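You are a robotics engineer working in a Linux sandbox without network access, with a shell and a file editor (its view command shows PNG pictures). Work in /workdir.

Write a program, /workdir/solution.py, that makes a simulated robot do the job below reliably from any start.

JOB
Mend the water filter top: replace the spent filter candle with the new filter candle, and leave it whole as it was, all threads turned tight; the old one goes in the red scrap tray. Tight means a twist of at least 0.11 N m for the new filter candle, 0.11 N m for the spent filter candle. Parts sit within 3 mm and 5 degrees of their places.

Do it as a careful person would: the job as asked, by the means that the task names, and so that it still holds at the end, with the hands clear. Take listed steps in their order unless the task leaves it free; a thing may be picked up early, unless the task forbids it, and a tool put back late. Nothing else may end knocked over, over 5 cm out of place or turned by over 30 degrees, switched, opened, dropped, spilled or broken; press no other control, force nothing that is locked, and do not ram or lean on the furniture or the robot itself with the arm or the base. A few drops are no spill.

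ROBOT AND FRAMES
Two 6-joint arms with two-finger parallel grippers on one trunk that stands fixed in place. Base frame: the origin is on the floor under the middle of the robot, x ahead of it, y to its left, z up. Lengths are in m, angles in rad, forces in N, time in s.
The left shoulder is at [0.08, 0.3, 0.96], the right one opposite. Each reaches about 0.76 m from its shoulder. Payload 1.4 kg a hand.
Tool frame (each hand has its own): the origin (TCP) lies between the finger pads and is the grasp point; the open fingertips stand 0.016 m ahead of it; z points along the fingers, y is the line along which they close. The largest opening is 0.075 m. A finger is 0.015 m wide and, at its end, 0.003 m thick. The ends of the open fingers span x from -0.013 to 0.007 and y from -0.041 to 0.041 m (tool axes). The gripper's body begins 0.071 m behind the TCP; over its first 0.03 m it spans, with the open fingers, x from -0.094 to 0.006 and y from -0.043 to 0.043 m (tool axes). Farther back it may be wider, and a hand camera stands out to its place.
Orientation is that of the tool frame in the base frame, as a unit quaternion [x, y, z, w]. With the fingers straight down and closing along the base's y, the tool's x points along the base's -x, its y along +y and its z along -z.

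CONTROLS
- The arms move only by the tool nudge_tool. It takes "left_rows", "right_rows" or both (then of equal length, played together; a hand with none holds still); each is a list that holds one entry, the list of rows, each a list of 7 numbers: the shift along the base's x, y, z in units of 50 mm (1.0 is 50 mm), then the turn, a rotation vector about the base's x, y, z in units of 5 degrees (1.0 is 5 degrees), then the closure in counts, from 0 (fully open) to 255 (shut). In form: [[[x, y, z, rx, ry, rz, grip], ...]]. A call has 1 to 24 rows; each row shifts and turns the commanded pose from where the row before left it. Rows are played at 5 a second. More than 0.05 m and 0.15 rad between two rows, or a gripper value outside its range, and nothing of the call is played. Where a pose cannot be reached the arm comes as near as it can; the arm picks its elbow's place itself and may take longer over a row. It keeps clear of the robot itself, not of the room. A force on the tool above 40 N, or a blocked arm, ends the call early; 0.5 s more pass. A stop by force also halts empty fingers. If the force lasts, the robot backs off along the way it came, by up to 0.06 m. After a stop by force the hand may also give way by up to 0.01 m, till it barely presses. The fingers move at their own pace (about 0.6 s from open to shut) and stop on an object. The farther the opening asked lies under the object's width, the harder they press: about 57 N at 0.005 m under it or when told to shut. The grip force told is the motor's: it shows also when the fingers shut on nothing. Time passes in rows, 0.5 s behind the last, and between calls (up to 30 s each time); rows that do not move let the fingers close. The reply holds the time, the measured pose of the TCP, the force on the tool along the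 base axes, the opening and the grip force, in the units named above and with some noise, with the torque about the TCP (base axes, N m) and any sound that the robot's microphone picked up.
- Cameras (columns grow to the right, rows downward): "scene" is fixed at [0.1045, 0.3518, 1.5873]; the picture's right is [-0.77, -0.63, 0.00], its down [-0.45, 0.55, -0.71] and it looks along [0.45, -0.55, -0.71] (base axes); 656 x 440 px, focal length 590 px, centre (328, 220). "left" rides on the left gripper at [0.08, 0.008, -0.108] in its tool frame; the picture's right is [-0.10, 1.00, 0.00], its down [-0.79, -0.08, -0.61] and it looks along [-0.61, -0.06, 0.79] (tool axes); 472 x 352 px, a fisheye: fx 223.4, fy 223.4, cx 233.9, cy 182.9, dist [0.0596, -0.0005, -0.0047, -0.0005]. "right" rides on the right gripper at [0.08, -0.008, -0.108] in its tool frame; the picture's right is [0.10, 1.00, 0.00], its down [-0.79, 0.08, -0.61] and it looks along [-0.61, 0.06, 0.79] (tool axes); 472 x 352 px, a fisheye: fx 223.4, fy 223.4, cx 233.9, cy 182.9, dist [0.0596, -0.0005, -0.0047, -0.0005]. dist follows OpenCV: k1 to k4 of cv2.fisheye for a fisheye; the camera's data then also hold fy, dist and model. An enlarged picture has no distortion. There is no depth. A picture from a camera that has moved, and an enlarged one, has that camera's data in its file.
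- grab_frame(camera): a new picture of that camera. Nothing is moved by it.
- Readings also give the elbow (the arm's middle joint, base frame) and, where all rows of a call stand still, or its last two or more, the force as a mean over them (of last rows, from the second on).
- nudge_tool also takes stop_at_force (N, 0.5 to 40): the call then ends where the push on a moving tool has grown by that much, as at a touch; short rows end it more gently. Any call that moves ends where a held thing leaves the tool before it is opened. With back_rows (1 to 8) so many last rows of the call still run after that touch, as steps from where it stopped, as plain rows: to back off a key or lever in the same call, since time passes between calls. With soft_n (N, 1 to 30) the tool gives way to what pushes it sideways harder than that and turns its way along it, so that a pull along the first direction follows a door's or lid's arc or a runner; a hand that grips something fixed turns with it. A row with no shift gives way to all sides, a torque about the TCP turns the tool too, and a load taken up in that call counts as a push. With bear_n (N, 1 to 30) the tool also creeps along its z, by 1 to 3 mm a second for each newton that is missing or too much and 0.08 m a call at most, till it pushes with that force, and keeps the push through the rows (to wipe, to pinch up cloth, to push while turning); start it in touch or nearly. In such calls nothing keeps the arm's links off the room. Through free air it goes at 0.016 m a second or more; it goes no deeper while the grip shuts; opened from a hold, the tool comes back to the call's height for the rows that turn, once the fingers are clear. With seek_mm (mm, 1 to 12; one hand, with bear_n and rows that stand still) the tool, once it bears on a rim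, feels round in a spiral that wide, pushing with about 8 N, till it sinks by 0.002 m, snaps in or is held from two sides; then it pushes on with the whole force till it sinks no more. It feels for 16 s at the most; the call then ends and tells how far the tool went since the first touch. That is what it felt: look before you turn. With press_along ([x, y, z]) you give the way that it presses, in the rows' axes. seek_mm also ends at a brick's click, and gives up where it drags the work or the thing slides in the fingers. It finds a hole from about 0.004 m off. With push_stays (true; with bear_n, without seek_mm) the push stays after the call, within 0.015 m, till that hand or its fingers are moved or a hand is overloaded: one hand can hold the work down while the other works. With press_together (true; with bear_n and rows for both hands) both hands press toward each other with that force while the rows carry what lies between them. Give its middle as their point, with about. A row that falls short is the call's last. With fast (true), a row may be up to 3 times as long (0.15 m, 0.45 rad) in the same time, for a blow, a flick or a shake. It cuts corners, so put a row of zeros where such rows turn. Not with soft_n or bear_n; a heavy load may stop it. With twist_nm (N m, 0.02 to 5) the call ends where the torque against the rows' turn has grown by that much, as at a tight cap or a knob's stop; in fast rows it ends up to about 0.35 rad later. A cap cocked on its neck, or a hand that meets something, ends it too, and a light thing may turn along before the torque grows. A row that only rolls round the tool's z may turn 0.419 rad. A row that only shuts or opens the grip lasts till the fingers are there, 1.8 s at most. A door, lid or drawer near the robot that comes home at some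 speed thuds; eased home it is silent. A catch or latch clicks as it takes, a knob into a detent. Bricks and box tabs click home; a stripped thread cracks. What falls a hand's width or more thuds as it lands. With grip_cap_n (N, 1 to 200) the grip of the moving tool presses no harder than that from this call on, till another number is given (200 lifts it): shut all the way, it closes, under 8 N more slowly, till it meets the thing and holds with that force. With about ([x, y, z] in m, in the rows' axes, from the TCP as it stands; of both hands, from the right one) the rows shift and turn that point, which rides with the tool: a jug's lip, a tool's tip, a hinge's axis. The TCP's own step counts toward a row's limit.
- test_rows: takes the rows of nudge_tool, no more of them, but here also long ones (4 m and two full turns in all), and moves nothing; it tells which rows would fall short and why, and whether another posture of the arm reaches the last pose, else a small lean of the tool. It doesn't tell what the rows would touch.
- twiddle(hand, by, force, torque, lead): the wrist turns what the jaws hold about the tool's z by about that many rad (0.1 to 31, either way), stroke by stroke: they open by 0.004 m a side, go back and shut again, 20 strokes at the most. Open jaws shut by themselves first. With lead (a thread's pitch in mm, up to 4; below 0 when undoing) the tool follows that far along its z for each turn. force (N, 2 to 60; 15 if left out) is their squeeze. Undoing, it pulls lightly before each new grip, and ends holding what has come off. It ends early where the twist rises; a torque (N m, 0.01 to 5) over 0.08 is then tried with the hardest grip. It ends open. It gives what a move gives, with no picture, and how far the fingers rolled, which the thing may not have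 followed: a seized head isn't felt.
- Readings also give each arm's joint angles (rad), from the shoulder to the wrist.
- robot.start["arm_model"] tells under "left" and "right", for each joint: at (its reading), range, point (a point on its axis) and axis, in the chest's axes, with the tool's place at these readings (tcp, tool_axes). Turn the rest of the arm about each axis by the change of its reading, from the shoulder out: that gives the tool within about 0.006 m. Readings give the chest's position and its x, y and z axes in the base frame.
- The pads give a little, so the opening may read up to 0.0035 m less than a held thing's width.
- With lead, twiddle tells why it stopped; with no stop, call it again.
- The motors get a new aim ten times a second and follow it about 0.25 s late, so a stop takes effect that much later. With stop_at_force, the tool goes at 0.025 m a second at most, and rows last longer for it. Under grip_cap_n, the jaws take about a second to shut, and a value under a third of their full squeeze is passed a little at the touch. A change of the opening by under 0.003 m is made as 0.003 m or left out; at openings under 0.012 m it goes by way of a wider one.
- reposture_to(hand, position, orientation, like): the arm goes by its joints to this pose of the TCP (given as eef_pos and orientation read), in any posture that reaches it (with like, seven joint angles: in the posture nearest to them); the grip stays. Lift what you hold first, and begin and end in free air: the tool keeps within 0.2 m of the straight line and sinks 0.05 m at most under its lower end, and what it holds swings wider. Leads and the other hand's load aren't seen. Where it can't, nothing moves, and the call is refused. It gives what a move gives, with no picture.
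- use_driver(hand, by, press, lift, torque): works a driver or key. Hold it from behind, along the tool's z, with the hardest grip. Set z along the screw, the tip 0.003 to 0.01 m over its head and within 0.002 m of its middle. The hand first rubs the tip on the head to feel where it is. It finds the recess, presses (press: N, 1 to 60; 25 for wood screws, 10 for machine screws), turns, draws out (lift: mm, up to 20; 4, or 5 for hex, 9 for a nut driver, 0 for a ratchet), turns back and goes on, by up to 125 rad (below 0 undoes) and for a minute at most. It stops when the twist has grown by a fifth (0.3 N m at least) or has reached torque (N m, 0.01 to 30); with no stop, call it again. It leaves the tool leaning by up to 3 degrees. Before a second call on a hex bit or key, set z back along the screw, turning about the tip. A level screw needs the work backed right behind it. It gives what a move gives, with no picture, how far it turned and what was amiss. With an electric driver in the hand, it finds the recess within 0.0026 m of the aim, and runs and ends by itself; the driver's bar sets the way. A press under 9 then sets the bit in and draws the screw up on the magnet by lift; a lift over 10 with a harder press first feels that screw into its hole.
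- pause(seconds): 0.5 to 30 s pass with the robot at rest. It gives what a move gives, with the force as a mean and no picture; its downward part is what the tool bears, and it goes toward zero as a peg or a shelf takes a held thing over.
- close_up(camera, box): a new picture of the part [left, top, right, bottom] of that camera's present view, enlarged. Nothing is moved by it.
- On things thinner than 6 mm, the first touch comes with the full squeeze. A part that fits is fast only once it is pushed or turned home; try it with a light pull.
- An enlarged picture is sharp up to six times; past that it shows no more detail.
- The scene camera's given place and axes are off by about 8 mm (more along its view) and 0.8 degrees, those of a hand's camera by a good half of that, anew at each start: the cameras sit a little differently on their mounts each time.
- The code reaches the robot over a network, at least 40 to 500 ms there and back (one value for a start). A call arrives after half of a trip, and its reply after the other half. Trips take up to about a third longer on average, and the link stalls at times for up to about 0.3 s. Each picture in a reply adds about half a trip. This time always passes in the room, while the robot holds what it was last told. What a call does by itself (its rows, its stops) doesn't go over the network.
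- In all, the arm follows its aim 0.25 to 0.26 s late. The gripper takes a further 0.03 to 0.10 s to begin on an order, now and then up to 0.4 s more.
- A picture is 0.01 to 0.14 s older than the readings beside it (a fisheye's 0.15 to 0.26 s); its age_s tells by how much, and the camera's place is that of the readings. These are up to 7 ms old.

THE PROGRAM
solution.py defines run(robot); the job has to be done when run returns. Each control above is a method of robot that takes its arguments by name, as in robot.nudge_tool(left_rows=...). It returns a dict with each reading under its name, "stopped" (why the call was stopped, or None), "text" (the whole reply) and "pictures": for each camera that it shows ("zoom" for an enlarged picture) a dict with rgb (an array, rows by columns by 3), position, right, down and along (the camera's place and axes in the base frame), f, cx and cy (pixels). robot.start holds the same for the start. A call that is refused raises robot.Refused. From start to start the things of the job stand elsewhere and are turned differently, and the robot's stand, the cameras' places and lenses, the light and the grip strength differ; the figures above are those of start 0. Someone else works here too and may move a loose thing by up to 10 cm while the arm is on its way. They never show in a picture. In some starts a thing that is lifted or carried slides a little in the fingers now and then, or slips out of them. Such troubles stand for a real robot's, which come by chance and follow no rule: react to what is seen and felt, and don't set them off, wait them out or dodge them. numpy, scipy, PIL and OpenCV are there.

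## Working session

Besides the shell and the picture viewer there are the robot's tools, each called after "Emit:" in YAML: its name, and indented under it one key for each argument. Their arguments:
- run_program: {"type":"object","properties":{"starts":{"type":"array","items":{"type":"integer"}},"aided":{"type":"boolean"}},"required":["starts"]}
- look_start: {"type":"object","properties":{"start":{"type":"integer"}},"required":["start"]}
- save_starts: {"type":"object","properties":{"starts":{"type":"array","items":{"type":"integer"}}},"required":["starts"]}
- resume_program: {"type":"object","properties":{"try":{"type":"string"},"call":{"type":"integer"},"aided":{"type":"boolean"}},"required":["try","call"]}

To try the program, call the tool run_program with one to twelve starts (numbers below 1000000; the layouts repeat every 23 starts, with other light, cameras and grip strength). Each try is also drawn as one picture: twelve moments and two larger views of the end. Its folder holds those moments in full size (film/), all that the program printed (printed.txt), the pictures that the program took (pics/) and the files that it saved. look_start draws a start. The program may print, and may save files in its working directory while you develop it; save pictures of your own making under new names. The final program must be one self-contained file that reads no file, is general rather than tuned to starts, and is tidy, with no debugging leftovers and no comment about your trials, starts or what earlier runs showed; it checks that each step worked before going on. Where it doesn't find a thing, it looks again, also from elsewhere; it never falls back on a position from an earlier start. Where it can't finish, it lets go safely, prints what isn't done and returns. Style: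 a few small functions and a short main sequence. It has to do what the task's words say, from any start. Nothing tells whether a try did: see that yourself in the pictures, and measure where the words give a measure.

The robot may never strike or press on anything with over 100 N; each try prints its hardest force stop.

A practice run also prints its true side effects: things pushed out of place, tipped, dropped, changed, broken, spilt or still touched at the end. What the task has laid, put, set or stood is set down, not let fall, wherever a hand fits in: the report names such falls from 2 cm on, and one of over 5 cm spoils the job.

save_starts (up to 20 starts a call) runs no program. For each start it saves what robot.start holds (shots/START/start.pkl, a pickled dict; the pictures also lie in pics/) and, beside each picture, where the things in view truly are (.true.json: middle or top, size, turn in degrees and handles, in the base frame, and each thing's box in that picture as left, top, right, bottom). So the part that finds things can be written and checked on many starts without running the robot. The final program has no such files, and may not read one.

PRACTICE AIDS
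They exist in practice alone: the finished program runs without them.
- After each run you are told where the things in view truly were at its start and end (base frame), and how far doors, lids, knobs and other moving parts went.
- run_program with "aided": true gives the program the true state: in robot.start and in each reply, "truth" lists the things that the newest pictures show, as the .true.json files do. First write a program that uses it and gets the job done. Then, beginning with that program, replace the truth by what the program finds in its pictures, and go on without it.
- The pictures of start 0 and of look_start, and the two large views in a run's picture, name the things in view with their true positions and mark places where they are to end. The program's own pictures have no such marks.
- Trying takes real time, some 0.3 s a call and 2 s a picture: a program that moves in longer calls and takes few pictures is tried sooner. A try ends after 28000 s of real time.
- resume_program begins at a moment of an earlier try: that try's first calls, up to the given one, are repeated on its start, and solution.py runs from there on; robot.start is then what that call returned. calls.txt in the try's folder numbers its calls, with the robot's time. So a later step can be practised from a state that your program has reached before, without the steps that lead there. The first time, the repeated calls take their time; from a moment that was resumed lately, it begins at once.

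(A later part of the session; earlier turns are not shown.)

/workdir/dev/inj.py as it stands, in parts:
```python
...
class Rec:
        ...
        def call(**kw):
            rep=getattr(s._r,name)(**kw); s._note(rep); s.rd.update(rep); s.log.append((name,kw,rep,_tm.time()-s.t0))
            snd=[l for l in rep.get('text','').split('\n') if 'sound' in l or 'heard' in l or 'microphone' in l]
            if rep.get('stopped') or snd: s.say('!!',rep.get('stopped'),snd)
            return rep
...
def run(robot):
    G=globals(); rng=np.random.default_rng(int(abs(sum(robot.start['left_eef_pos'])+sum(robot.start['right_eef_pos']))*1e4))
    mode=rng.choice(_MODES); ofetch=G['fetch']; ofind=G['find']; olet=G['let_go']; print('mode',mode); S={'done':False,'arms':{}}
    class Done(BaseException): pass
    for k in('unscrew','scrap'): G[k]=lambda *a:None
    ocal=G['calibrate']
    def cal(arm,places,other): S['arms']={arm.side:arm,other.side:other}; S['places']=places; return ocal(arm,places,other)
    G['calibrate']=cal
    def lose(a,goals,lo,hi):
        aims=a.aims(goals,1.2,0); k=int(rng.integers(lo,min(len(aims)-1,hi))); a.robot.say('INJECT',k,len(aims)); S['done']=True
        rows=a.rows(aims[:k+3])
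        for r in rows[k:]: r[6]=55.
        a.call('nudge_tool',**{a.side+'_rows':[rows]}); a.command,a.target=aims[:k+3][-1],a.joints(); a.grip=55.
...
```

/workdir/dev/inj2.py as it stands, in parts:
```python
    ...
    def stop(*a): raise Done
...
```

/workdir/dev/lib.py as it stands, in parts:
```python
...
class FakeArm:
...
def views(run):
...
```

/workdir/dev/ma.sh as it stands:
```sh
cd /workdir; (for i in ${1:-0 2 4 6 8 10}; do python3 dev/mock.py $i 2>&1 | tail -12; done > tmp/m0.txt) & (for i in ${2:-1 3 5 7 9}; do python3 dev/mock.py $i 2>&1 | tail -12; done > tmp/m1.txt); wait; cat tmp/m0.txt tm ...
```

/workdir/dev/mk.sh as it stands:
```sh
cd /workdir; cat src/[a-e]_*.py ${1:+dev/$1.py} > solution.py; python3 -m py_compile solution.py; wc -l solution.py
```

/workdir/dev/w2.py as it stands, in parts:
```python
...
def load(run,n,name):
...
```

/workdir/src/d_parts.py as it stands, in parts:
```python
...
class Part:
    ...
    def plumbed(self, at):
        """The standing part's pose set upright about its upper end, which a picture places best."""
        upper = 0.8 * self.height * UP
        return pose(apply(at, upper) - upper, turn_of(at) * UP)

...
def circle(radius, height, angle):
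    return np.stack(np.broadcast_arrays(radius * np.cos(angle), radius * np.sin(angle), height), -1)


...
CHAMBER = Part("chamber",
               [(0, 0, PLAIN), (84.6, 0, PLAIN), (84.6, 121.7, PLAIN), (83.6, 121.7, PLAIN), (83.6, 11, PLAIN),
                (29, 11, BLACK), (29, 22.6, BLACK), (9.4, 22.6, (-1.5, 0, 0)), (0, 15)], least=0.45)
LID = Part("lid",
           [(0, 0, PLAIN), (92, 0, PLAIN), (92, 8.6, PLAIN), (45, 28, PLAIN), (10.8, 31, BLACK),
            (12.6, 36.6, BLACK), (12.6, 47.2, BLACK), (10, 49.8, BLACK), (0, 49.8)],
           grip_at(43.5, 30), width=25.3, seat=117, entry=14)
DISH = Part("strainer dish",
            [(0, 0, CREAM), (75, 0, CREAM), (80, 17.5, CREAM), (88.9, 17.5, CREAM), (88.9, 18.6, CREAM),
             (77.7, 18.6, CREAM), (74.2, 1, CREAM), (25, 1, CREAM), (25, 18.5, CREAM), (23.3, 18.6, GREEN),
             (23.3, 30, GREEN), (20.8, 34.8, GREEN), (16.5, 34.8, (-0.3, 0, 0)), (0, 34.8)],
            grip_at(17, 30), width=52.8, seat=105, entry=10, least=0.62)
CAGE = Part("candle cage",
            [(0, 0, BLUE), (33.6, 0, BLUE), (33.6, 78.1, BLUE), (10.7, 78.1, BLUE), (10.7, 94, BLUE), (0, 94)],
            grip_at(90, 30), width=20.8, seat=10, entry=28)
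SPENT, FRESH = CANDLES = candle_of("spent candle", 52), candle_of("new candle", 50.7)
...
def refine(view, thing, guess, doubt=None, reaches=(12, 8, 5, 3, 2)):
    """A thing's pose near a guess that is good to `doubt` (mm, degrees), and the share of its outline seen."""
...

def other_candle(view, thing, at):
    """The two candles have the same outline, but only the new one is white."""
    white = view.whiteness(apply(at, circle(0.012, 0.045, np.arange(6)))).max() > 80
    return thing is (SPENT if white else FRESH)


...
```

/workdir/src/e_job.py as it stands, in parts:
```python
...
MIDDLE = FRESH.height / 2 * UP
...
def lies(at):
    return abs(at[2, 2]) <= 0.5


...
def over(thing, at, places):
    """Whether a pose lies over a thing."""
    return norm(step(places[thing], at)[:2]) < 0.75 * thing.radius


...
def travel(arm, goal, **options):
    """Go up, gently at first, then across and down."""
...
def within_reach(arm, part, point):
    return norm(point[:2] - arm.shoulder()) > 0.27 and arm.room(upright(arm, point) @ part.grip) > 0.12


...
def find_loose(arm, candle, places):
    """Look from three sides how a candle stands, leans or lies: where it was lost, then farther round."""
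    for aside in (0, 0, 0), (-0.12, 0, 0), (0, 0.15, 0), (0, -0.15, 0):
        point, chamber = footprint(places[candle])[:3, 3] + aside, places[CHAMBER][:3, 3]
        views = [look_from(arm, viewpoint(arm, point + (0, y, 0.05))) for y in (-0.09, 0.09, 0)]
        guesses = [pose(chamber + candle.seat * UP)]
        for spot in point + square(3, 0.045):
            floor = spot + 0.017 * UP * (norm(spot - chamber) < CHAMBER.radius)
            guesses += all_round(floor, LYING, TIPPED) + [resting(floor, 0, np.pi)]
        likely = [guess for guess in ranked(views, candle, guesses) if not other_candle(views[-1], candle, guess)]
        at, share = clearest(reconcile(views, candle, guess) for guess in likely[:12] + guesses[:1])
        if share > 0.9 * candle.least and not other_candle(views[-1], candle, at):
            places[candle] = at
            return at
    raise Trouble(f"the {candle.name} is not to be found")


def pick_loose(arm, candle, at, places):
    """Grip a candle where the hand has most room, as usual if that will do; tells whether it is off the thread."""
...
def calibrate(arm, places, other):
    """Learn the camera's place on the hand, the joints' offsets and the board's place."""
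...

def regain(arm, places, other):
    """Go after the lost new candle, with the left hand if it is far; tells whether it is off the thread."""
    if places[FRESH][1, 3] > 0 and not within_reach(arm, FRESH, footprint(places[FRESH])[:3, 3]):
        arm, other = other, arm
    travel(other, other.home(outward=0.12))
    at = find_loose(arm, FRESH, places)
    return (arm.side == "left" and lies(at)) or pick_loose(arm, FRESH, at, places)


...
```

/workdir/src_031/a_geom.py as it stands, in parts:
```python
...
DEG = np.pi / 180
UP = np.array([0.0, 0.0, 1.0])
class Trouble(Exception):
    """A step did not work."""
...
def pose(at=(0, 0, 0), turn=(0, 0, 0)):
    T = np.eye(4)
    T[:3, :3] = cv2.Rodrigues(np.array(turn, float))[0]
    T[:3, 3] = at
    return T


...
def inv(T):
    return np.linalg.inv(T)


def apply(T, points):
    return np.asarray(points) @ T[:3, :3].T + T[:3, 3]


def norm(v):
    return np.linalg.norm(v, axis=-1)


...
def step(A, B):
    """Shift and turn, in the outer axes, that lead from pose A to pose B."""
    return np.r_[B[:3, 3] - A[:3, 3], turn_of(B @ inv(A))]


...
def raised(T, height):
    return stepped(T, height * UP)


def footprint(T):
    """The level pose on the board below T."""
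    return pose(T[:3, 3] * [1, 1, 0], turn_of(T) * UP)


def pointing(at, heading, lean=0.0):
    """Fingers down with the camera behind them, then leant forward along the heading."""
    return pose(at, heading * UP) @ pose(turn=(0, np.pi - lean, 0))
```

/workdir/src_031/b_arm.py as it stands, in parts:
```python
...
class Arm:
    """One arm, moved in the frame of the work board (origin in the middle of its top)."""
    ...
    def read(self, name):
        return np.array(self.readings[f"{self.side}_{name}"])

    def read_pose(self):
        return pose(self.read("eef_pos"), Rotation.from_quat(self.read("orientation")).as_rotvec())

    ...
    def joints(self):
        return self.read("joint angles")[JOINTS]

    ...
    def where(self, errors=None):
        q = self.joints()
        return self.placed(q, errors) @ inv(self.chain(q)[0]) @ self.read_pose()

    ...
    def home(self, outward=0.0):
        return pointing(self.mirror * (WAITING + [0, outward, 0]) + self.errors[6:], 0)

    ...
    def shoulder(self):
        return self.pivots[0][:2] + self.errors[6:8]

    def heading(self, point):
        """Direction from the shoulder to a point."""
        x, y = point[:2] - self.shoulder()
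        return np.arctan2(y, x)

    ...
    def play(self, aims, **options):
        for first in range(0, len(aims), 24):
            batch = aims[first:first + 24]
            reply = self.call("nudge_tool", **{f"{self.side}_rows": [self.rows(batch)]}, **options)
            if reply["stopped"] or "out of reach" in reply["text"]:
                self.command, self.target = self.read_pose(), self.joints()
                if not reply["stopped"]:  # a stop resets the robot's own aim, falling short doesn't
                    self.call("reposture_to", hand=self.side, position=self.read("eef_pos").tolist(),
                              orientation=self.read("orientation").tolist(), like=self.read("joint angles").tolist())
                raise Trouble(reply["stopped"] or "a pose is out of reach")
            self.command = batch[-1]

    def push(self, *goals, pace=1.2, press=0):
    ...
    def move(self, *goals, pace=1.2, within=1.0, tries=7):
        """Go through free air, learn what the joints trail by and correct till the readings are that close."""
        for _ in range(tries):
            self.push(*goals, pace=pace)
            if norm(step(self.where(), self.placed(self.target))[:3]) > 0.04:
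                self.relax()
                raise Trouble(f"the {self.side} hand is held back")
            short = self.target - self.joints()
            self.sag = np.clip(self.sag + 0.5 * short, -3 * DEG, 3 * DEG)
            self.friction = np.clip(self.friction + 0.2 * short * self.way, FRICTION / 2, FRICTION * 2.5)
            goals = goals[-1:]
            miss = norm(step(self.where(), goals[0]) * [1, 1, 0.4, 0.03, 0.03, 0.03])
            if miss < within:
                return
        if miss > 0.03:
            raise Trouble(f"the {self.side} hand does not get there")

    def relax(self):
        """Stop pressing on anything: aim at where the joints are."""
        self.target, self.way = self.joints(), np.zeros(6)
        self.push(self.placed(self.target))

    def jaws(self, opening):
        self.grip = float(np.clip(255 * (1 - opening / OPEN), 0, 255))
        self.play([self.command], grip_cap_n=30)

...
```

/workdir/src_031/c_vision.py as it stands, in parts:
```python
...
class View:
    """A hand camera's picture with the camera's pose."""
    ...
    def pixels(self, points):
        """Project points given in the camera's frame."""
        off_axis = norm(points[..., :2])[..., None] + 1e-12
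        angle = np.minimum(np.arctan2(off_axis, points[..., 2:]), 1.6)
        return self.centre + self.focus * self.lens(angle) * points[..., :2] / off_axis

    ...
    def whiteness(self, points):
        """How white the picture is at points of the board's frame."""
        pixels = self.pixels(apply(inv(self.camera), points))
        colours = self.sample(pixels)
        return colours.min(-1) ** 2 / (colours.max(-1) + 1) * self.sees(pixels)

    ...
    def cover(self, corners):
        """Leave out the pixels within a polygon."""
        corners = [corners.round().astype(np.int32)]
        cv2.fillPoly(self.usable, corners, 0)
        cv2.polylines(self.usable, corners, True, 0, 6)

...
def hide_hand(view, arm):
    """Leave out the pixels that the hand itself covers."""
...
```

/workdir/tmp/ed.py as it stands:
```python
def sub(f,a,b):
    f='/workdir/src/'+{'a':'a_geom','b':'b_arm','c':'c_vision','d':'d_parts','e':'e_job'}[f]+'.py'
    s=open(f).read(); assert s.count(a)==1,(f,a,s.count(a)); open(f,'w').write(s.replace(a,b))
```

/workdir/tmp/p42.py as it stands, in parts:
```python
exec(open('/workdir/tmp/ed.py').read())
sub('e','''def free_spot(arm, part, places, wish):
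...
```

View /workdir/tmp/a.png

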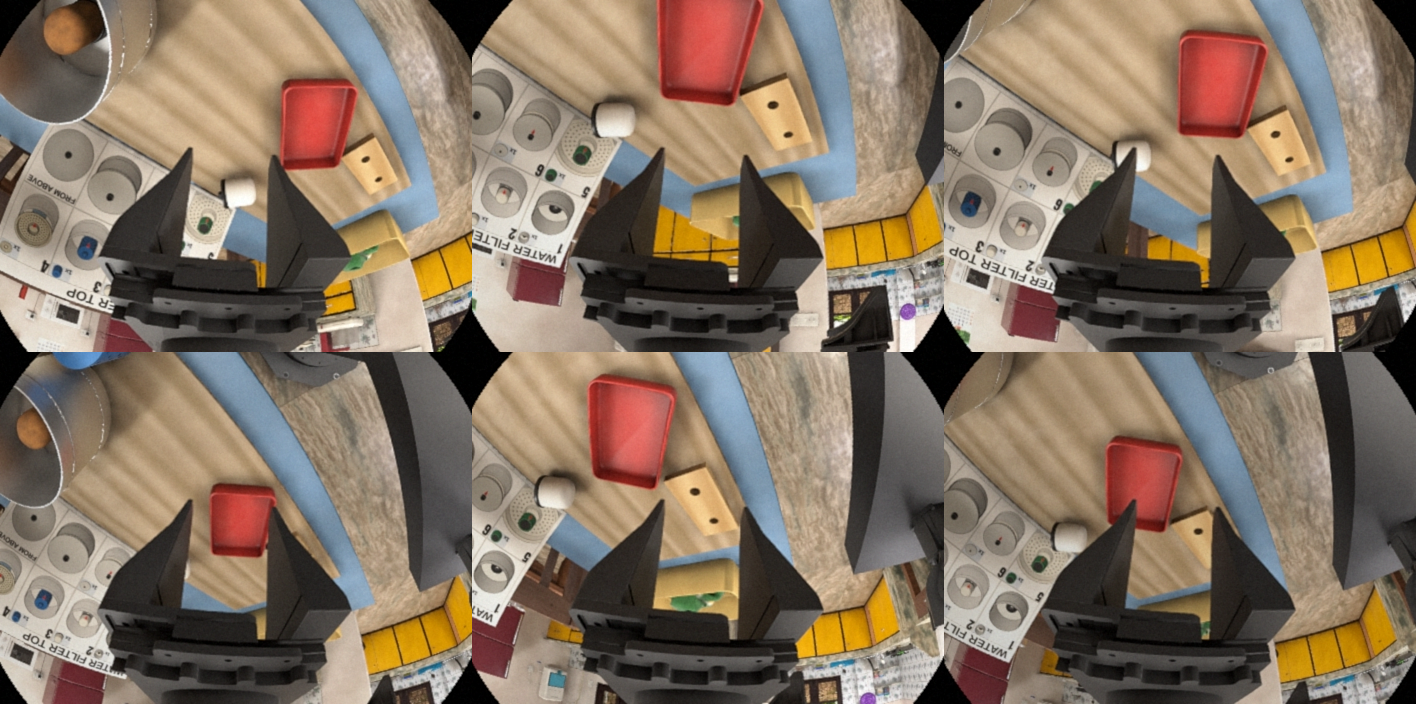

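```bash
cd /workdir; cat > tmp/p43.py <<'E'
exec(open('/workdir/tmp/ed.py').read())
sub('d','''def other_candle(view, thing, at):
    """The two candles have the same outline, but only the new one is white."""
    white = view.whiteness(apply(at, circle(0.012, 0.045, np.arange(6)))).max() > 80
''','''def other_candle(views, thing, at):
    """The two candles have the same outline, but only the new one is white."""
    white = np.median([view.whiteness(apply(at, circle(0.012, 0.045, np.arange(6)))).max() for view in views]) > 80
''')
sub('d','other_candle(view, thing, at):\n                far','other_candle([view], thing, at):\n                far')
sub('e','''    for aside in (0, 0, 0), (-0.12, 0, 0), (0, 0.15, 0), (0, -0.15, 0):''','''    for aside in (0, 0, 0), (0.15, 0, 0), (-0.12, 0, 0), (0, 0.15, 0), (0, -0.15, 0):''')
sub('e','other_candle(views[-1], candle, guess)','other_candle(views, candle, guess)')
sub('e','''        if share > 0.9 * candle.least and not other_candle(views[-1], candle, at):''','''        least = 0.5 if over(CHAMBER, at @ pose(MIDDLE), places) else 0.62  # the chamber's wall hides some of it
        if share > least and not other_candle(views, candle, at):''')
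sub('e','''def regain(arm, places, other):
    """Go after the lost new candle, with the left hand if it is far; tells whether it is off the thread."""
    if places[FRESH][1, 3] > 0 and not within_reach(arm, FRESH, footprint(places[FRESH])[:3, 3]):
        arm, other = other, arm
    travel(other, other.home(outward=0.12))
    at = find_loose(arm, FRESH, places)
    return (arm.side == "left" and lies(at)) or pick_loose(arm, FRESH, at, places)
''','''def handier(at, right, left):
    """The right arm if it easily reaches a place, else the nearer one; the other makes way."""
    point, arms = footprint(at)[:3, 3], [right, left]
    if not within_reach(right, FRESH, point):
        arms.sort(key=lambda arm: norm(point[:2] - arm.shoulder()))
    travel(arms[1], arms[1].home(outward=0.12))
    return arms[0]


def regain(right, places, left):
    """Pick up the lost new candle, unless the left hand can fetch it as usual; tells whether it is off the thread."""
    at = find_loose(handier(places[FRESH], right, left), FRESH, places)
    arm = handier(at, right, left)
    return (arm is left and lies(at)) or pick_loose(arm, FRESH, at, places)
''')
sub('b','''                self.command, self.target = self.read_pose(), self.joints()
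                if not reply["stopped"]:  # a stop resets the robot's own aim, falling short doesn't
                    self.call("reposture_to", hand=self.side, position=self.read("eef_pos").tolist(),
                              orientation=self.read("orientation").tolist(), like=self.read("joint angles").tolist())
                raise Trouble(reply["stopped"] or "a pose is out of reach")
            self.command = batch[-1]
''','''                self.start_afresh(reply["stopped"])
                raise Trouble(reply["stopped"] or "a pose is out of reach")
            self.command = batch[-1]

    def start_afresh(self, stopped=False):
        """Make the measured pose the commanded one, as the robot does by itself after a stop."""
        self.command, self.target = self.read_pose(), self.joints()
        if not stopped:
            self.call("reposture_to", hand=self.side, position=self.read("eef_pos").tolist(),
                      orientation=self.read("orientation").tolist(), like=self.read("joint angles").tolist())
''')
sub('b','''                self.relax()
                raise Trouble(f"the {self.side} hand is held back")''','''                self.start_afresh()
                raise Trouble(f"the {self.side} hand is held back")''')
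E
grep -c "other_candle(\[view\]" src/d_parts.py; python3 tmp/p43.py; awk 'length>120{print FILENAME": "FNR}' src/*; grep -n "other_candle" src/*; grep -l "held back" runs/*/printed.txt; grep -n "reposture_to" runs/0[23]*/calls.txt | head
```

```text
0
src/d_parts.py:211:def other_candle(views, thing, at):
src/d_parts.py:224:            if share > thing.least and not other_candle([view], thing, at):
src/e_job.py:296:        likely = [guess for guess in ranked(views, candle, guesses) if not other_candle(views, candle, guess)]
src/e_job.py:299:        if share > least and not other_candle(views, candle, at):
runs/022_start14/printed.txt
runs/026_start2/printed.txt
runs/027_start11/printed.txt
runs/027_start8/printed.txt
runs/033_start421/printed.txt
runs/033_start416/calls.txt:344:344 836.9 s reposture_to
```

```bash
cd /workdir; cat > tmp/p44.py <<'E'
exec(open('/workdir/tmp/ed.py').read())
sub('b','''        self.command, self.target = self.read_pose(), self.joints()
        if not stopped:
            self.call("reposture_to", hand=self.side, position=self.read("eef_pos").tolist(),
                      orientation=self.read("orientation").tolist(), like=self.read("joint angles").tolist())
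''','''        measured = self.read_pose(), self.joints()
        if not stopped:
            self.call("reposture_to", hand=self.side, position=self.read("eef_pos").tolist(),
                      orientation=self.read("orientation").tolist(), like=self.read("joint angles").tolist())
        self.command, self.target = measured
''')
E
python3 tmp/p44.py; cat > dev/x9.py <<'E'

def run(robot):
    np.set_printoptions(precision=1,suppress=True)
    readings=dict(robot.start); right,left=Arm(robot,'right',readings),Arm(robot,'left',readings)
    calibrate(right,{},left); right.jaws(0)
    for depth in -0.035,-0.045:
        g=pointing((0,-0.38,0.05),right.heading(np.array([0,-.38,0])),20*DEG); travel(right,g)
        try: right.move(raised(g,depth-0.05),pace=0.4)
        except Trouble as t: print(t)
        print(right.where()[:3,3]*1000,right.read('contact_force'),readings['time_s'],readings['text'][-200:])
        right.call('pause',seconds=1); print(right.where()[:3,3]*1000,right.read('contact_force'))
        right.sag*=0; right.move(g); print('back',step(g,right.where())[:3]*1000)
E
bash dev/mk.sh x9
```

```text
1317 solution.py
```

Emit:
run_program:
  starts: [0]
  aided: true

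```text
start 0: the program ran to its end; ended at 44 s after 28 calls; force stops 1, the hardest at 40 N; side effects: none; picture: runs/034_start0/film.png
truly, at the start (base frame, m): chamber lid middle [0.547, -0.31, 0.889], turned -90.0 degrees; new filter candle middle [0.505, 0.145, 0.774], turned 13.0 degrees; red scrap tray top [0.532, -0.123, 0.751], turned 66.0 degrees; filter chamber middle [0.547, -0.31, 0.808], turned -90.0 degrees; scrap tray middle [0.532, -0.123, 0.762], turned -24.0 degrees; filter work board middle [0.547, -0.11, 0.748], turned -90.0 degrees
truly, at the end (base frame, m): chamber lid middle [0.547, -0.31, 0.889], turned -90.0 degrees; new filter candle middle [0.505, 0.145, 0.774], turned 13.0 degrees; red scrap tray top [0.532, -0.123, 0.751], turned 66.0 degrees; filter chamber middle [0.547, -0.31, 0.808], turned -90.0 degrees; scrap tray middle [0.532, -0.123, 0.762], turned -24.0 degrees; filter work board middle [0.547, -0.11, 0.748], turned -90.0 degrees; green school t-shirt middle [0.623, 0.511, 0.769], its own corners (two of the hem, then the upper outer ends) [[0.636, 0.478, 0.745], [0.64, 0.504, 0.74], [0.708, 0.569, 0.74], [0.521, 0.484, 0.74]], the middle of its top edge [0.605, 0.555, 0.741], 22% lying open; washing basket middle [0.62, 0.505, 0.78], turned 0.0 degrees
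stopped in row 7 (right hand): the force on the tool passed its limit at 40 N (the readings are from after the stop); the commanded pose is now the measured one
[   5.9 -384.4   22.4] [0.1 0.8 0.8] 34.5 ]]
stops so far: 1, the hardest at 40 N
stopped in row 7 (right hand): the force on the tool passed its limit at 40 N (the readings are from after the stop); the commanded pose is now the measured one
[   5.9 -384.4   22.3] [ 0.4 -0.4  0.5]
back [ 0.7  0.6 -0.7]
the right hand is held back
[   2.4 -383.4   22. ] [ 1.1 -1.4  3.3] 41.6 , -0.059]
right_elbow: [0.3, -0.3899, 1.0779]
chest position: [-0.0002, -0.0, 0.9602]
chest axes: [[1.0, 0.0, 0.0001], [0.0, 1.0, -0.0001], [-0.0001, 0.0001, 1.0]]
stops so far: 1, the hardest at 40 N
[   2.7 -382.9   22.1] [-0.2  0.7  1.5]
back [-0.9  1.3 -2.3]
```

```bash
cd /workdir; cat dev/sum.py; python3 dev/sum.py 031 | cut -c1-200; python3 dev/sum.py 030 | cut -c1-200; ls runs/029_start233
```

```text
import re,sys,glob,pickle,numpy as np
# one line a try: true end offsets, tightening torques, counts
for d in sorted(glob.glob('/workdir/runs/%s_start*'%sys.argv[1])):
    T={}
    for n,kw,rep,t in pickle.load(open(d+'/log.pkl','rb')):
        for x in rep.get('truth') or []: T[x['name']]=x
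    L=open(d+'/dev.txt').read().split('\n'); c=np.array(T['filter chamber']['centre'])
    off=' '.join('%s%s'%(k.split()[-1][:4],((np.array(T[k]['centre'])-c)*1000).round().astype(int)[:2]) for k in('candle cage','strainer dish','chamber lid')).replace('[ ','[').replace('  ',' ')
    tq=[float(re.search(r' Tz (\S+)',l).group(1)) for l in L if 'tighten.twist PUSH' in l]
    cnt=lambda p:sum(bool(re.search(p,l)) for l in L)
    print(d[-2:],off,'rel',int(T['new filter candle']['yaw']-T['filter chamber']['yaw'])%360,'z',round(T['new filter candle']['centre'][2]*1000-747),'ch',int(T['filter chamber']['yaw']),'tq',len(tq),tq[-3:],'thr',cnt('start_thread INS'),'off',cnt('unscrew OFF'),
      'fetch',cnt(r'fetch\S* GRIP'),'rounds',[cnt(r'put_back.find SEE '+k) for k in('candle','straine','lid')],'back',cnt('BACK right'))
76 cage[1 0] dish[-1 0] lid[1 -1] rel 183 z 48 ch -89 tq 72 [0.21, 0.4, 0.43] thr 1 off 1 fetch 1 rounds [1, 3, 3] back 0
79 cage[0 0] dish[0 0] lid[2 -1] rel 192 z 48 ch -90 tq 67 [0.14, 0.31, 0.38] thr 1 off 1 fetch 1 rounds [1, 2, 4] back 0
80 cage[1 0] dish[2 -1] lid[1 -2] rel 197 z 48 ch -91 tq 68 [0.24, 0.45, 0.44] thr 1 off 1 fetch 1 rounds [1, 3, 1] back 0
82 cage[1 0] dish[0 1] lid[2 0] rel 177 z 48 ch -90 tq 69 [0.22, 0.47, 0.42] thr 1 off 1 fetch 1 rounds [1, 1, 3] back 0
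85 cage[0 -1] dish[-1 0] lid[1 -1] rel 206 z 48 ch -92 tq 67 [0.21, 0.32, 0.35] thr 1 off 1 fetch 2 rounds [1, 1, 3] back 0
88 cage[0 0] dish[-1 1] lid[-1 -1] rel 157 z 48 ch -95 tq 83 [0.2, 0.34, 0.35] thr 2 off 1 fetch 1 rounds [1, 1, 1] back 0
96 cage[0 0] dish[-2 0] lid[0 0] rel 205 z 48 ch -90 tq 68 [0.17, 0.35, 0.38] thr 1 off 1 fetch 1 rounds [1, 2, 2] back 1
02 cage[-2 0] dish[-2 0] lid[-1 -1] rel 193 z 48 ch -90 tq 68 [0.2, 0.49, 0.39] thr 1 off 1 fetch 1 rounds [1, 2, 1] back 0
03 cage[1 0] dish[-2 0] lid[-1 -2] rel 196 z 48 ch -90 tq 68 [0.2, 0.43, 0.45] thr 1 off 1 fetch 1 rounds [1, 3, 4] back 0
05 cage[1 -1] dish[1 0] lid[1 0] rel 182 z 48 ch -94 tq 69 [0.17, 0.35, 0.38] thr 1 off 1 fetch 1 rounds [1, 1, 1] back 0
11 cage[0 -1] dish[-1 0] lid[-2 -2] rel 182 z 48 ch -93 tq 74 [0.19, 0.33, 0.38] thr 1 off 1 fetch 1 rounds [1, 1, 4] back 0
19 cage[-137  -5] dish[-109 -153] lid[-140 -352] rel 314 z 34 ch -86 tq 0 [] thr 0 off 1 fetch 1 rounds [0, 0, 0] back 5
99 cage[2 0] dish[0 0] lid[2 1] rel 211 z 48 ch -90 tq 66 [0.16, 0.28, 0.36] thr 1 off 1 fetch 1 rounds [1, 1, 2] back 0
00 cage[0 0] dish[-1 0] lid[0 0] rel 200 z 48 ch -94 tq 68 [0.17, 0.32, 0.43] thr 1 off 1 fetch 1 rounds [1, 1, 4] back 0
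01 cage[0 1] dish[-1 1] lid[0 -1] rel 264 z 48 ch -95 tq 67 [0.14, 0.42, 0.49] thr 1 off 1 fetch 2 rounds [1, 1, 2] back 0
02 cage[1 0] dish[-1 -1] lid[1 -1] rel 206 z 48 ch -90 tq 68 [0.19, 0.38, 0.44] thr 1 off 1 fetch 1 rounds [1, 1, 3] back 0
03 cage[0 1] dish[0 1] lid[1 1] rel 18 z 48 ch -88 tq 69 [0.2, 0.43, 0.42] thr 1 off 1 fetch 1 rounds [1, 1, 1] back 0
04 cage[0 1] dish[-1 1] lid[0 0] rel 204 z 48 ch -90 tq 68 [0.19, 0.37, 0.38] thr 1 off 1 fetch 1 rounds [1, 3, 1] back 1
05 cage[2 0] dish[0 0] lid[0 0] rel 2 z 48 ch -91 tq 68 [0.16, 0.38, 0.44] thr 1 off 1 fetch 1 rounds [1, 1, 2] back 0
06 cage[0 1] dish[1 1] lid[-1 1] rel 172 z 48 ch -93 tq 68 [0.25, 0.34, 0.37] thr 1 off 1 fetch 1 rounds [1, 1, 1] back 0
08 cage[1 1] dish[-1 1] lid[1 0] rel 219 z 48 ch -92 tq 67 [0.24, 0.39, 0.32] thr 1 off 1 fetch 2 rounds [1, 1, 3] back 0
09 cage[1 0] dish[-1 0] lid[1 -1] rel 211 z 48 ch -90 tq 67 [0.16, 0.31, 0.4] thr 1 off 1 fetch 2 rounds [1, 1, 3] back 1
12 cage[0 1] dish[-2 1] lid[-1 1] rel 207 z 48 ch -91 tq 66 [0.19, 0.28, 0.38] thr 1 off 1 fetch 1 rounds [1, 1, 4] back 0
19 cage[-1 -1] dish[-2 -1] lid[-3 -2] rel 152 z 48 ch -93 tq 85 [0.18, 0.3, 0.37] thr 1 off 1 fetch 1 rounds [1, 3, 3] back 0
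calls.txt
film
film.png
pics
printed.txt
solution.py
```

```bash
cd /workdir; cat dev/dr.py dev/dr2.py | head -60; python3 dev/dr.py 031 2>&1 | tail -15 | cut -c1-200; python3 dev/dr2.py 2>&1 | tail -20 | cut -c1-200; grep -E "put_back" runs/031_start311/dev.txt | tail -32 | cut -c1-200
```

```text
exec(open('/workdir/dev/lib.py').read())
N={'lid':'chamber lid','strainer dish':'strainer dish','candle cage':'candle cage','spent candle':'spent filter candle','new candle':'new filter candle'}
ALL={t.name:t for t in(LID,DISH,CAGE,SPENT,FRESH)}
out={}
for run in sorted(sum([glob.glob(f'/workdir/runs/{r}_start*') for r in sys.argv[1:]],[])):
    log=pickle.load(open(run+'/log.pkl','rb')); ex=pickle.load(open(run+'/extra.pkl','rb')); T={}; S=[]
    for e in log:
        for t in e[2].get('truth') or []: T[t['name']]=t
        S.append(dict(T))
    if 'filter work board' not in T: continue
    b=np.array(T['filter work board']['centre'])-[0,0,.001]; tags={v[0]:v for v in ex['views']}; rec=[]
    for i,name,at,share,guess,us,_ in ex['fits']:
        _,tag,side,C,m,g=tags[i]
        if name in ALL and tag.endswith('find') and side=='right' and tag.split('.')[0] in('lift_out','unscrew','put_back','tighten') and 'filter chamber' in S[i] and N[name] in S[i]:
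            ch=np.array(S[i]['filter chamber']['centre'])-b; tr=np.array(S[i][N[name]]['centre'])-b
            if norm(tr[:2]-ch[:2])>.01 or share<ALL[name].least: continue
            if rec and rec[-1]['i']==i: rec.pop()
            rd={}
            for e in log[max(0,i-4):i]: rd.update(e[2])
            rec.append(dict(i=i,tag=tag,name=name,at=at,share=share,C=C,m=m,g=g,pic=list(log[i][2]['pictures'].values())[0],ch=ch,tr=tr,q=np.array(rd['right_joint angles'])[JOINTS]))
    out[run.split('/')[-1]]=rec
pickle.dump(out,open('/workdir/tmp/dr.pkl','wb')); print(len(out))
exec(open('/workdir/dev/lib.py').read())
np.set_printoptions(precision=1)
ALL={t.name:t for t in(LID,DISH,CAGE,SPENT,FRESH)}
D=pickle.load(open('/workdir/tmp/dr.pkl','rb'))
def top(r,thing,at): return apply(thing.plumbed(at),thing.height*UP)
def diff(r0,r1,p0,p1,t0,t1,sight=True):
    s=p1-p0; v=p1-r1['C'][:3,3]
    if sight: s=s-v*s[2]/v[2]
    return (s-(t1-t0))[:2]*1000
rows=[]
for run,rec in D.items():
    first={}; later={}
    for r in rec:
        n='candle' if r['name'] in('spent candle','new candle') else r['name']
        if r['tag'].startswith('put_back'): later.setdefault(n,[]).append(r)
        elif not r['tag'].startswith('tighten'): first.setdefault(n,r)
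    if len(later)<4 or len(first)<4: continue
    row={}
    for n in first:
        a,b=first[n],later[n][-1]
        f=lambda r: top(r,ALL[r['name']],r['at'])
        row[n]=diff(a,b,f(a),f(b),a['tr'],b['tr']); row[n+' raw']=diff(a,b,f(a),f(b),a['tr'],b['tr'],False)
        if n in('candle','candle cage'):
            P=[]
            for r in(a,b):
                v=hide_hand(View(r['pic'],r['C']),FakeArm(r['m'],r['g'])); at,sh=refine(v,CHAMBER,footprint(r['at'])); P.append(top(r,CHAMBER,at))
            row['rim '+n]=diff(a,b,*P,a['ch'],b['ch']); row['rim raw '+n]=diff(a,b,*P,a['ch'],b['ch'],False)
    row['cageoff']=(later['candle cage'][-1]['tr']-later['candle cage'][-1]['ch'])[:2]*1000; rows.append(row)
for k in rows[0]:
    E=np.array([r[k] for r in rows]); print('%-22s'%k,'mean',E.mean(0).round(2).tolist(),'sd',E.std(0).round(2).tolist(),'max %.1f'%norm(E).max())
pickle.dump((rows,[k for k,rec in D.items() if len({r['name'] for r in rec if r['tag'].startswith('put_back')})>=4]),open('/workdir/tmp/dr2.pkl','wb'))
12
lid                    mean [-0.0, 0.27] sd [0.45, 0.32] max 0.8
lid raw                mean [0.05, 0.26] sd [0.26, 0.34] max 0.8
strainer dish          mean [-0.19, 0.11] sd [0.65, 0.47] max 1.6
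strainer dish raw      mean [-0.17, 0.11] sd [0.44, 0.47] max 1.2
candle cage            mean [0.02, -0.06] sd [0.43, 0.3] max 0.8
candle cage raw        mean [-0.12, -0.06] sd [0.5, 0.31] max 1.2
rim candle cage        mean [-0.04, -0.17] sd [0.52, 0.48] max 1.4
rim raw candle cage    mean [-0.01, -0.16] sd [0.73, 0.48] max 1.4
candle                 mean [0.13, 0.0] sd [0.69, 0.45] max 1.2
candle raw             mean [-0.44, -0.01] sd [1.11, 0.45] max 2.3
rim candle             mean [-0.23, -0.1] sd [0.57, 0.51] max 1.6
rim raw candle         mean [-0.28, -0.1] sd [0.59, 0.5] max 1.6
cageoff                mean [0.27, -0.36] sd [0.86, 0.48] max 2.0
464 821 put_back.seat_part.insert PUSH  at [ -12.1 -193.8  130.6] miss [-0.6  0.3 -1. ] e [-0.  -0.   0.3 -0.3 -0.1  0. ] F [ 0.6 -0.1 -0.8] Tz 0.04 g52.6
464 821 put_back.seat_part INS True [  -6.5 -194.1  107.5] goal [  -7.2 -193.8  105. ] T[  -8. -194.  117.] y-89 t1 T[  -7. -194.   61.] y-93 t0 F [ 0.6 -0.1 -0.8]
470 830 put_back.find SEE straine 0.84 [  -6.8 -193.4  120.5] tilt [-0.5 -0.5] T[  -8. -194.  115.] y-89 t0 T[  -7. -194.   61.] y-93 t0
474 835 put_back.follow_chamber.find SEE straine 0.84 [  -6.7 -193.4  120.6] tilt [-0.5 -0.5] T[  -8. -194.  115.] y-89 t0 T[  -7. -194.   61.] y-93 t0
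478 842 put_back.take.find SEE lid 0.94 [-138.5 -549.8   17.7] tilt [-0.1  0.8] T[-149. -541.   13.] y-133 t0 
481 848 put_back.take.pick.travel MOVE short [-0.5 -2.2  3.5] [-0.5 -0.2 -0. ] room 1.06 at [-141.7 -543.6   78.7] miss [-0.5 -2.2  3.5] e [-0.2 -0.4  0.2 -0.2  0.1 -0.3] F [-1.   1.   0.6] Tz 0.0 g51
483 850 put_back.take.pick SEE lid 0.97 [-138.3 -549.8   18.1] tilt [-0.8  0.4] T[-149. -541.   13.] y-133 t0 
486 855 put_back.take.pick GRIP at [-141.5 -546.2   41.2] miss [-0.2  0.6  1.4] e [ 0.  -0.1 -0.3  0.7 -0.1  0. ] F [-1.9  2.   1. ] Tz 0.1 g25.3 off [ 0.5  0.  -1.4]
492 866 put_back.hover.check_hold.clearest SEE lid 0.72 [  -7.9 -192.2  182.2] tilt [-2.1 -0. ] T[  -8. -193.  180.] y-88 t1 T[  -7. -194.   61.] y-93 t0
492 866 put_back.hover.check_hold.clearest SEE lid 0.70 [  -7.9 -192.2  182.1] tilt [-2.1 -0. ] T[  -8. -193.  180.] y-88 t1 T[  -7. -194.   61.] y-93 t0
492 866 put_back.hover.check_hold.clearest SEE lid 0.30 [  -9.6 -192.8  175.5] tilt [-9.3  0.8] T[  -8. -193.  180.] y-88 t1 T[  -7. -194.   61.] y-93 t0
495 872 put_back.seat_part.insert PUSH  at [ -11.1 -193.5  170.2] miss [-0.   0.5 -1.1] e [ 0.1  0.   0.2 -0.2  0.   0.1] F [ 1.4 -0.3 -1.1] Tz -0.02 g25.3
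495 872 put_back.seat_part INS True [  -7.1 -193.5  121.6] goal [  -7.2 -192.9  119. ] T[  -7. -193.  145.] y-88 t1 T[  -7. -194.   61.] y-93 t0 F [ 1.4 -0.3 -1.1]
501 881 put_back.find SEE lid 0.92 [  -6.6 -192.5  142.1] tilt [-0.2 -0.5] T[  -7. -193.  142.] y-88 t0 T[  -7. -194.   61.] y-93 t0
504 886 put_back.pick.travel MOVE short [-0.  -0.5 -3.3] [0.1 0.3 0.2] room 0.81 at [ -12.2 -191.3  209.9] miss [-0.  -0.5 -3.3] e [-0.1  0.3  0.2 -0.3 -0.2 -0.2] F [-0.7  0.4  0.3] Tz 0.0 g50.2
506 887 put_back.pick SEE lid 0.93 [  -7.4 -195.2  142.1] tilt [-0.5 -0.8] T[  -7. -193.  142.] y-88 t0 T[  -7. -194.   61.] y-93 t0
511 896 put_back.pick GRIP at [ -14.7 -194.7  165.8] miss [1.8 0.3 0.8] e [ 0.1  0.2 -0.3 -0.1  0.3  0.1] F [0.6 0.5 0.8] Tz 0.0 g25.5 off [-1.7  0.  -0.8]
515 902 put_back.seat_part.insert PUSH  at [ -17.4 -192.8  165.1] miss [ 2.5 -0.6  3.9] e [-0.   0.1 -1.   0.5 -0.1 -0.2] F [-0.2 -0.5  2.1] Tz 0.01 g25.5
518 906 put_back.seat_part.insert MOVE short [ 1.6 -1.1  0.6] [-0.  -0.3  0.1] room 0.95 at [ -16.5 -192.2  168.5] miss [ 1.6 -1.1  0.6] e [-0.1  0.1 -0.  -0.3 -0.  -0.2] F [ 2.1 -0.4 -2.5] Tz 0.01 g2
518 906 put_back.seat_part INS True [  -9.4 -192.8  119.9] goal [  -7.4 -193.9  119. ] T[ -10. -193.  144.] y-88 t0 T[  -7. -194.   61.] y-93 t0 F [ 2.1 -0.4 -2.5]
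524 915 put_back.find SEE lid 0.88 [  -8.6 -191.6  140.9] tilt [-0.2 -0.5] T[ -10. -193.  142.] y-88 t0 T[  -7. -194.   61.] y-93 t0
529 921 put_back.pick SEE lid 0.92 [ -10.1 -192.8  143.7] tilt [-0.5 -0.7] T[ -10. -193.  142.] y-88 t0 T[  -7. -194.   61.] y-93 t0
533 928 put_back.pick GRIP at [ -15.3 -192.6  167.9] miss [-0.2  0.6  0.4] e [ 0.   0.1 -0.3  0.5  0.   0.3] F [ 0.9 -0.1  0.2] Tz -0.03 g25.1 off [ 0.3  0.  -0.4]
535 931 put_back.seat_part.insert PUSH  at [ -15.  -195.2  167. ] miss [3.3 0.1 2.6] e [ 0.1  0.1 -0.5 -0.3  0.  -0. ] F [-1.6  0.7  1.1] Tz -0.02 g25.1
536 933 put_back.seat_part INS True [  -7.  -196.1  118.7] goal [  -6.3 -195.5  119. ] T[  -6. -193.  142.] y-88 t0 T[  -7. -194.   61.] y-93 t0 F [-2.4  0.7 -3.4]
542 941 put_back.find SEE lid 0.87 [  -5.3 -192.2  141.4] tilt [-0.2 -0.6] T[  -6. -193.  142.] y-88 t0 T[  -7. -194.   61.] y-93 t0
544 945 put_back.pick.travel MOVE short [-0.4  0.9 -3.8] [0.2 0.2 0.1] room 0.81 at [ -10.5 -192.4  209.7] miss [-0.4  0.9 -3.8] e [ 0.   0.1  0.9 -0.7 -0.2  0.1] F [ 3.1 -0.3 -0.2] Tz 0.01 g50.2
546 946 put_back.pick SEE lid 0.92 [  -5.8 -192.7  143.9] tilt [-0.6 -0.7] T[  -6. -193.  142.] y-88 t0 T[  -7. -194.   61.] y-93 t0
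548 950 put_back.pick GRIP at [ -11.4 -191.2  168.5] miss [ 0.1 -0.7 -0.1] e [-0.   0.2 -0.3  0.3  0.2 -0.1] F [-3.6  1.3  0.2] Tz 0.07 g25.1 off [-0.2  0.   0.1]
554 959 put_back.seat_part.insert PUSH  at [ -15.  -196.9  169.8] miss [1.7 0.7 0.2] e [ 0.1  0.2 -0.1 -0.3 -0.2  0.1] F [ 0.1  0.1 -0.1] Tz 0.0 g25.1
556 962 put_back.seat_part INS True [  -8.  -197.3  120.4] goal [  -7.4 -196.7  119. ] T[  -9. -196.  142.] y-88 t0 T[  -7. -194.   61.] y-93 t0 F [-2.6  0.2 -1.7]
562 970 put_back.find SEE lid 0.84 [  -8.1 -194.6  141.5] tilt [-0.2 -0.6] T[  -9. -196.  142.] y-88 t0 T[  -7. -194.   61.] y-93 t0
```

```bash
cd /workdir; python3 dev/dr.py 024 025 030 031; cat > tmp/t9.py <<'E'
exec(open('/workdir/dev/lib.py').read())
np.set_printoptions(precision=1)
ALL={t.name:t for t in(LID,DISH,CAGE,SPENT,FRESH)}
D=pickle.load(open('/workdir/tmp/dr.pkl','rb'))
def top(thing,at): return apply(thing.plumbed(at),thing.height*UP)
def diff(r1,p0,p1):
    s=p1-p0; v=p1-r1['C'][:3,3]; return ((s-v*s[2]/v[2])[:2]*1000, s[:2]*1000)
rows=[]
for run,rec in D.items():
    first={}; later={}
    for r in rec:
        n='candle' if r['name'] in('spent candle','new candle') else r['name'].split()[-1]
        if r['tag'].startswith('put_back'): later.setdefault(n,[]).append(r)
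        elif not r['tag'].startswith('tighten'): first.setdefault(n,r)
    if len(later)<4 or len(first)<4: continue
    row={'run':run,'true':(later['lid'][-1]['ch']-first['lid']['ch'])[:2]*1000}
    for n in first:
        a,b=first[n],later[n][-1]
        f=lambda r: top(ALL[r['name']],r['at'])
        row[n],row[n+' raw']=diff(b,f(a),f(b)); row[n+' ch']=(b['ch']-a['ch'])[:2]*1000; row[n+' tr']=(b['tr']-a['tr'])[:2]*1000
        P=[]; Q=[]; S=[]
        for r in(a,b):
            v=hide_hand(View(r['pic'],r['C']),FakeArm(r['m'],r['g']))
            if n in('lid','dish'):
                t=ALL[r['name']]; pts=np.vstack([circle(*c,np.arange(36)*10*DEG) for c in t.corners]); v.cover(cv2.convexHull(v.pixels(apply(inv(v.camera)@r['at'],pts)).astype(np.float32)))
            at,sh=refine(v,CHAMBER,footprint(r['at'])); P.append(top(CHAMBER,at)); S.append(sh)
        row['rim '+n],row['rim raw '+n]=diff(b,*P); row['share '+n]=np.array(S)
    rows.append(row)
pickle.dump(rows,open('/workdir/tmp/dr3.pkl','wb'))
g=lambda k:np.array([r[k] for r in rows]); T=g('true'); print(len(rows))
def rep(k,E): print('%-26s'%k,'mean',E.mean(0).round(2).tolist(),'sd',E.std(0).round(2).tolist(),'top',np.sort(norm(E))[-4:])
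for n in'candle','cage','dish','lid':
    for k in n,'rim '+n,'rim raw '+n: rep(k,g(k)-T)
    rep('  moved since',g(n+' ch')-T); print('  share',g('share '+n).mean(0).round(2).tolist(),g('share '+n).min())
L=g('lid raw')-g('lid tr'); rep('lid measure',L)
for name,E in{'now':.5*g('candle')+.5*g('cage'),'rims':.5*g('rim candle')+.5*g('rim cage'),'three':(g('candle')+g('rim candle')+g('rim cage'))/3,'four':(g('candle')+g('cage')+g('rim candle')+g('rim cage'))/4,'cr':.5*g('candle')+.5*g('rim cage')}.items():
    rep(name,E-T); rep('   with lid measure',E-T-L)
E
python3 tmp/t9.py
```

```text
48
46
candle                     mean [0.22, -0.27] sd [1.02, 0.48] top [1.7 2.8 3.1 3.8]
rim candle                 mean [-0.15, -0.36] sd [1.32, 0.57] top [2.3 2.5 4.3 5.2]
rim raw candle             mean [-0.29, -0.4] sd [1.14, 0.55] top [2.2 2.5 2.9 4.2]
  moved since              mean [-0.0, -0.24] sd [0.21, 0.47] top [1.  1.  1.  2.2]
  share [0.63, 0.6] 0.48854961832061067
cage                       mean [0.48, -0.47] sd [0.99, 0.84] top [2.1 2.2 2.4 2.7]
rim cage                   mean [0.12, -0.33] sd [0.73, 0.54] top [1.5 1.9 1.9 2.1]
rim raw cage               mean [0.09, -0.34] sd [0.8, 0.54] top [1.7 1.8 1.8 2.6]
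  moved since              mean [-0.0, -0.24] sd [0.21, 0.47] top [1.  1.  1.  2.2]
  share [0.56, 0.55] 0.45478036175710596
dish                       mean [0.78, -0.17] sd [1.6, 0.8] top [3.5 3.5 3.9 3.9]
rim dish                   mean [0.44, -0.23] sd [2.23, 1.56] top [ 3.6  3.7  4.1 13.7]
rim raw dish               mean [0.0, -0.23] sd [2.35, 1.52] top [ 4.3  4.6  5.5 12.1]
  moved since              mean [0.02, -0.04] sd [0.15, 0.2] top [0. 1. 1. 1.]
  share [0.1, 0.2] 0.0
lid                        mean [0.03, -0.45] sd [1.18, 0.8] top [2.3 2.5 2.6 2.8]
rim lid                    mean [0.65, -0.38] sd [5.8, 3.25] top [15.2 20.1 20.9 23. ]
rim raw lid                mean [0.55, -0.41] sd [5.03, 3.19] top [13.8 18.5 18.7 19.4]
  moved since              mean [0.0, 0.0] sd [0.0, 0.0] top [0. 0. 0. 0.]
  share [0.13, 0.08] 0.0
lid measure                mean [-0.11, 0.06] sd [0.44, 0.41] top [1.  1.2 1.4 1.7]
now                        mean [0.35, -0.37] sd [0.91, 0.61] top [1.6 1.9 2.6 3. ]
   with lid measure        mean [0.45, -0.42] sd [0.89, 0.71] top [1.9 2.  2.2 2.7]
rims                       mean [-0.02, -0.35] sd [0.85, 0.49] top [1.8 1.9 3.1 3.1]
   with lid measure        mean [0.09, -0.4] sd [0.86, 0.58] top [1.7 1.9 2.4 3.4]
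three                      mean [0.06, -0.32] sd [0.88, 0.46] top [1.7 1.9 3.1 3.3]
   with lid measure        mean [0.17, -0.38] sd [0.87, 0.56] top [1.7 1.7 2.2 3.3]
four                       mean [0.17, -0.36] sd [0.85, 0.53] top [1.6 1.7 2.8 3. ]
   with lid measure        mean [0.27, -0.41] sd [0.84, 0.63] top [1.7 1.7 2.3 3. ]
cr                         mean [0.17, -0.3] sd [0.74, 0.46] top [1.6 1.7 2.1 2.8]
   with lid measure        mean [0.28, -0.35] sd [0.74, 0.56] top [1.6 1.7 1.8 2.3]
```

```bash
cd /workdir; sed -i "s/    for k in('unscrew','scrap'): G\[k\]=lambda \*a:None/    for k in('unscrew','scrap')*bool(mode=='swing'): G[k]=lambda *a:None/" dev/inj3.py; grep -n "unscrew" dev/inj3.py; cat dev/rec2.py dev/inj3.py > dev/inj.py; bash dev/mk.sh inj; bash dev/ma.sh "0" "7"
```

```text
8:    for k in('unscrew','scrap')*bool(mode=='swing'): G[k]=lambda *a:None
1410 solution.py
== 0 time 694 calls 335 pics 62 {'new c': [-0.0, -200.0, 21.0], 'lid': [5.0, -200.0, 119.0], 'strai': [5.0, -200.0, 107.0], 'candl': [5.0, -200.0, 12.0], 'spent': [-10.0, -25.0, 5.0]}
{'calibrate': 47, 'survey': 15, 'lift_out': 75, 'unscrew': 136, 'scrap': 22, 'start_thread': 116, 'tighten': 181, 'put_back': 97, 'withdraw': 5}
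== 7 time 659 calls 316 pics 56 {'new c': [0.0, -200.0, 21.0], 'lid': [4.0, -199.0, 119.0], 'strai': [4.0, -199.0, 107.0], 'candl': [4.0, -199.0, 12.0], 'spent': [42.0, 39.0, 5.0]}
```

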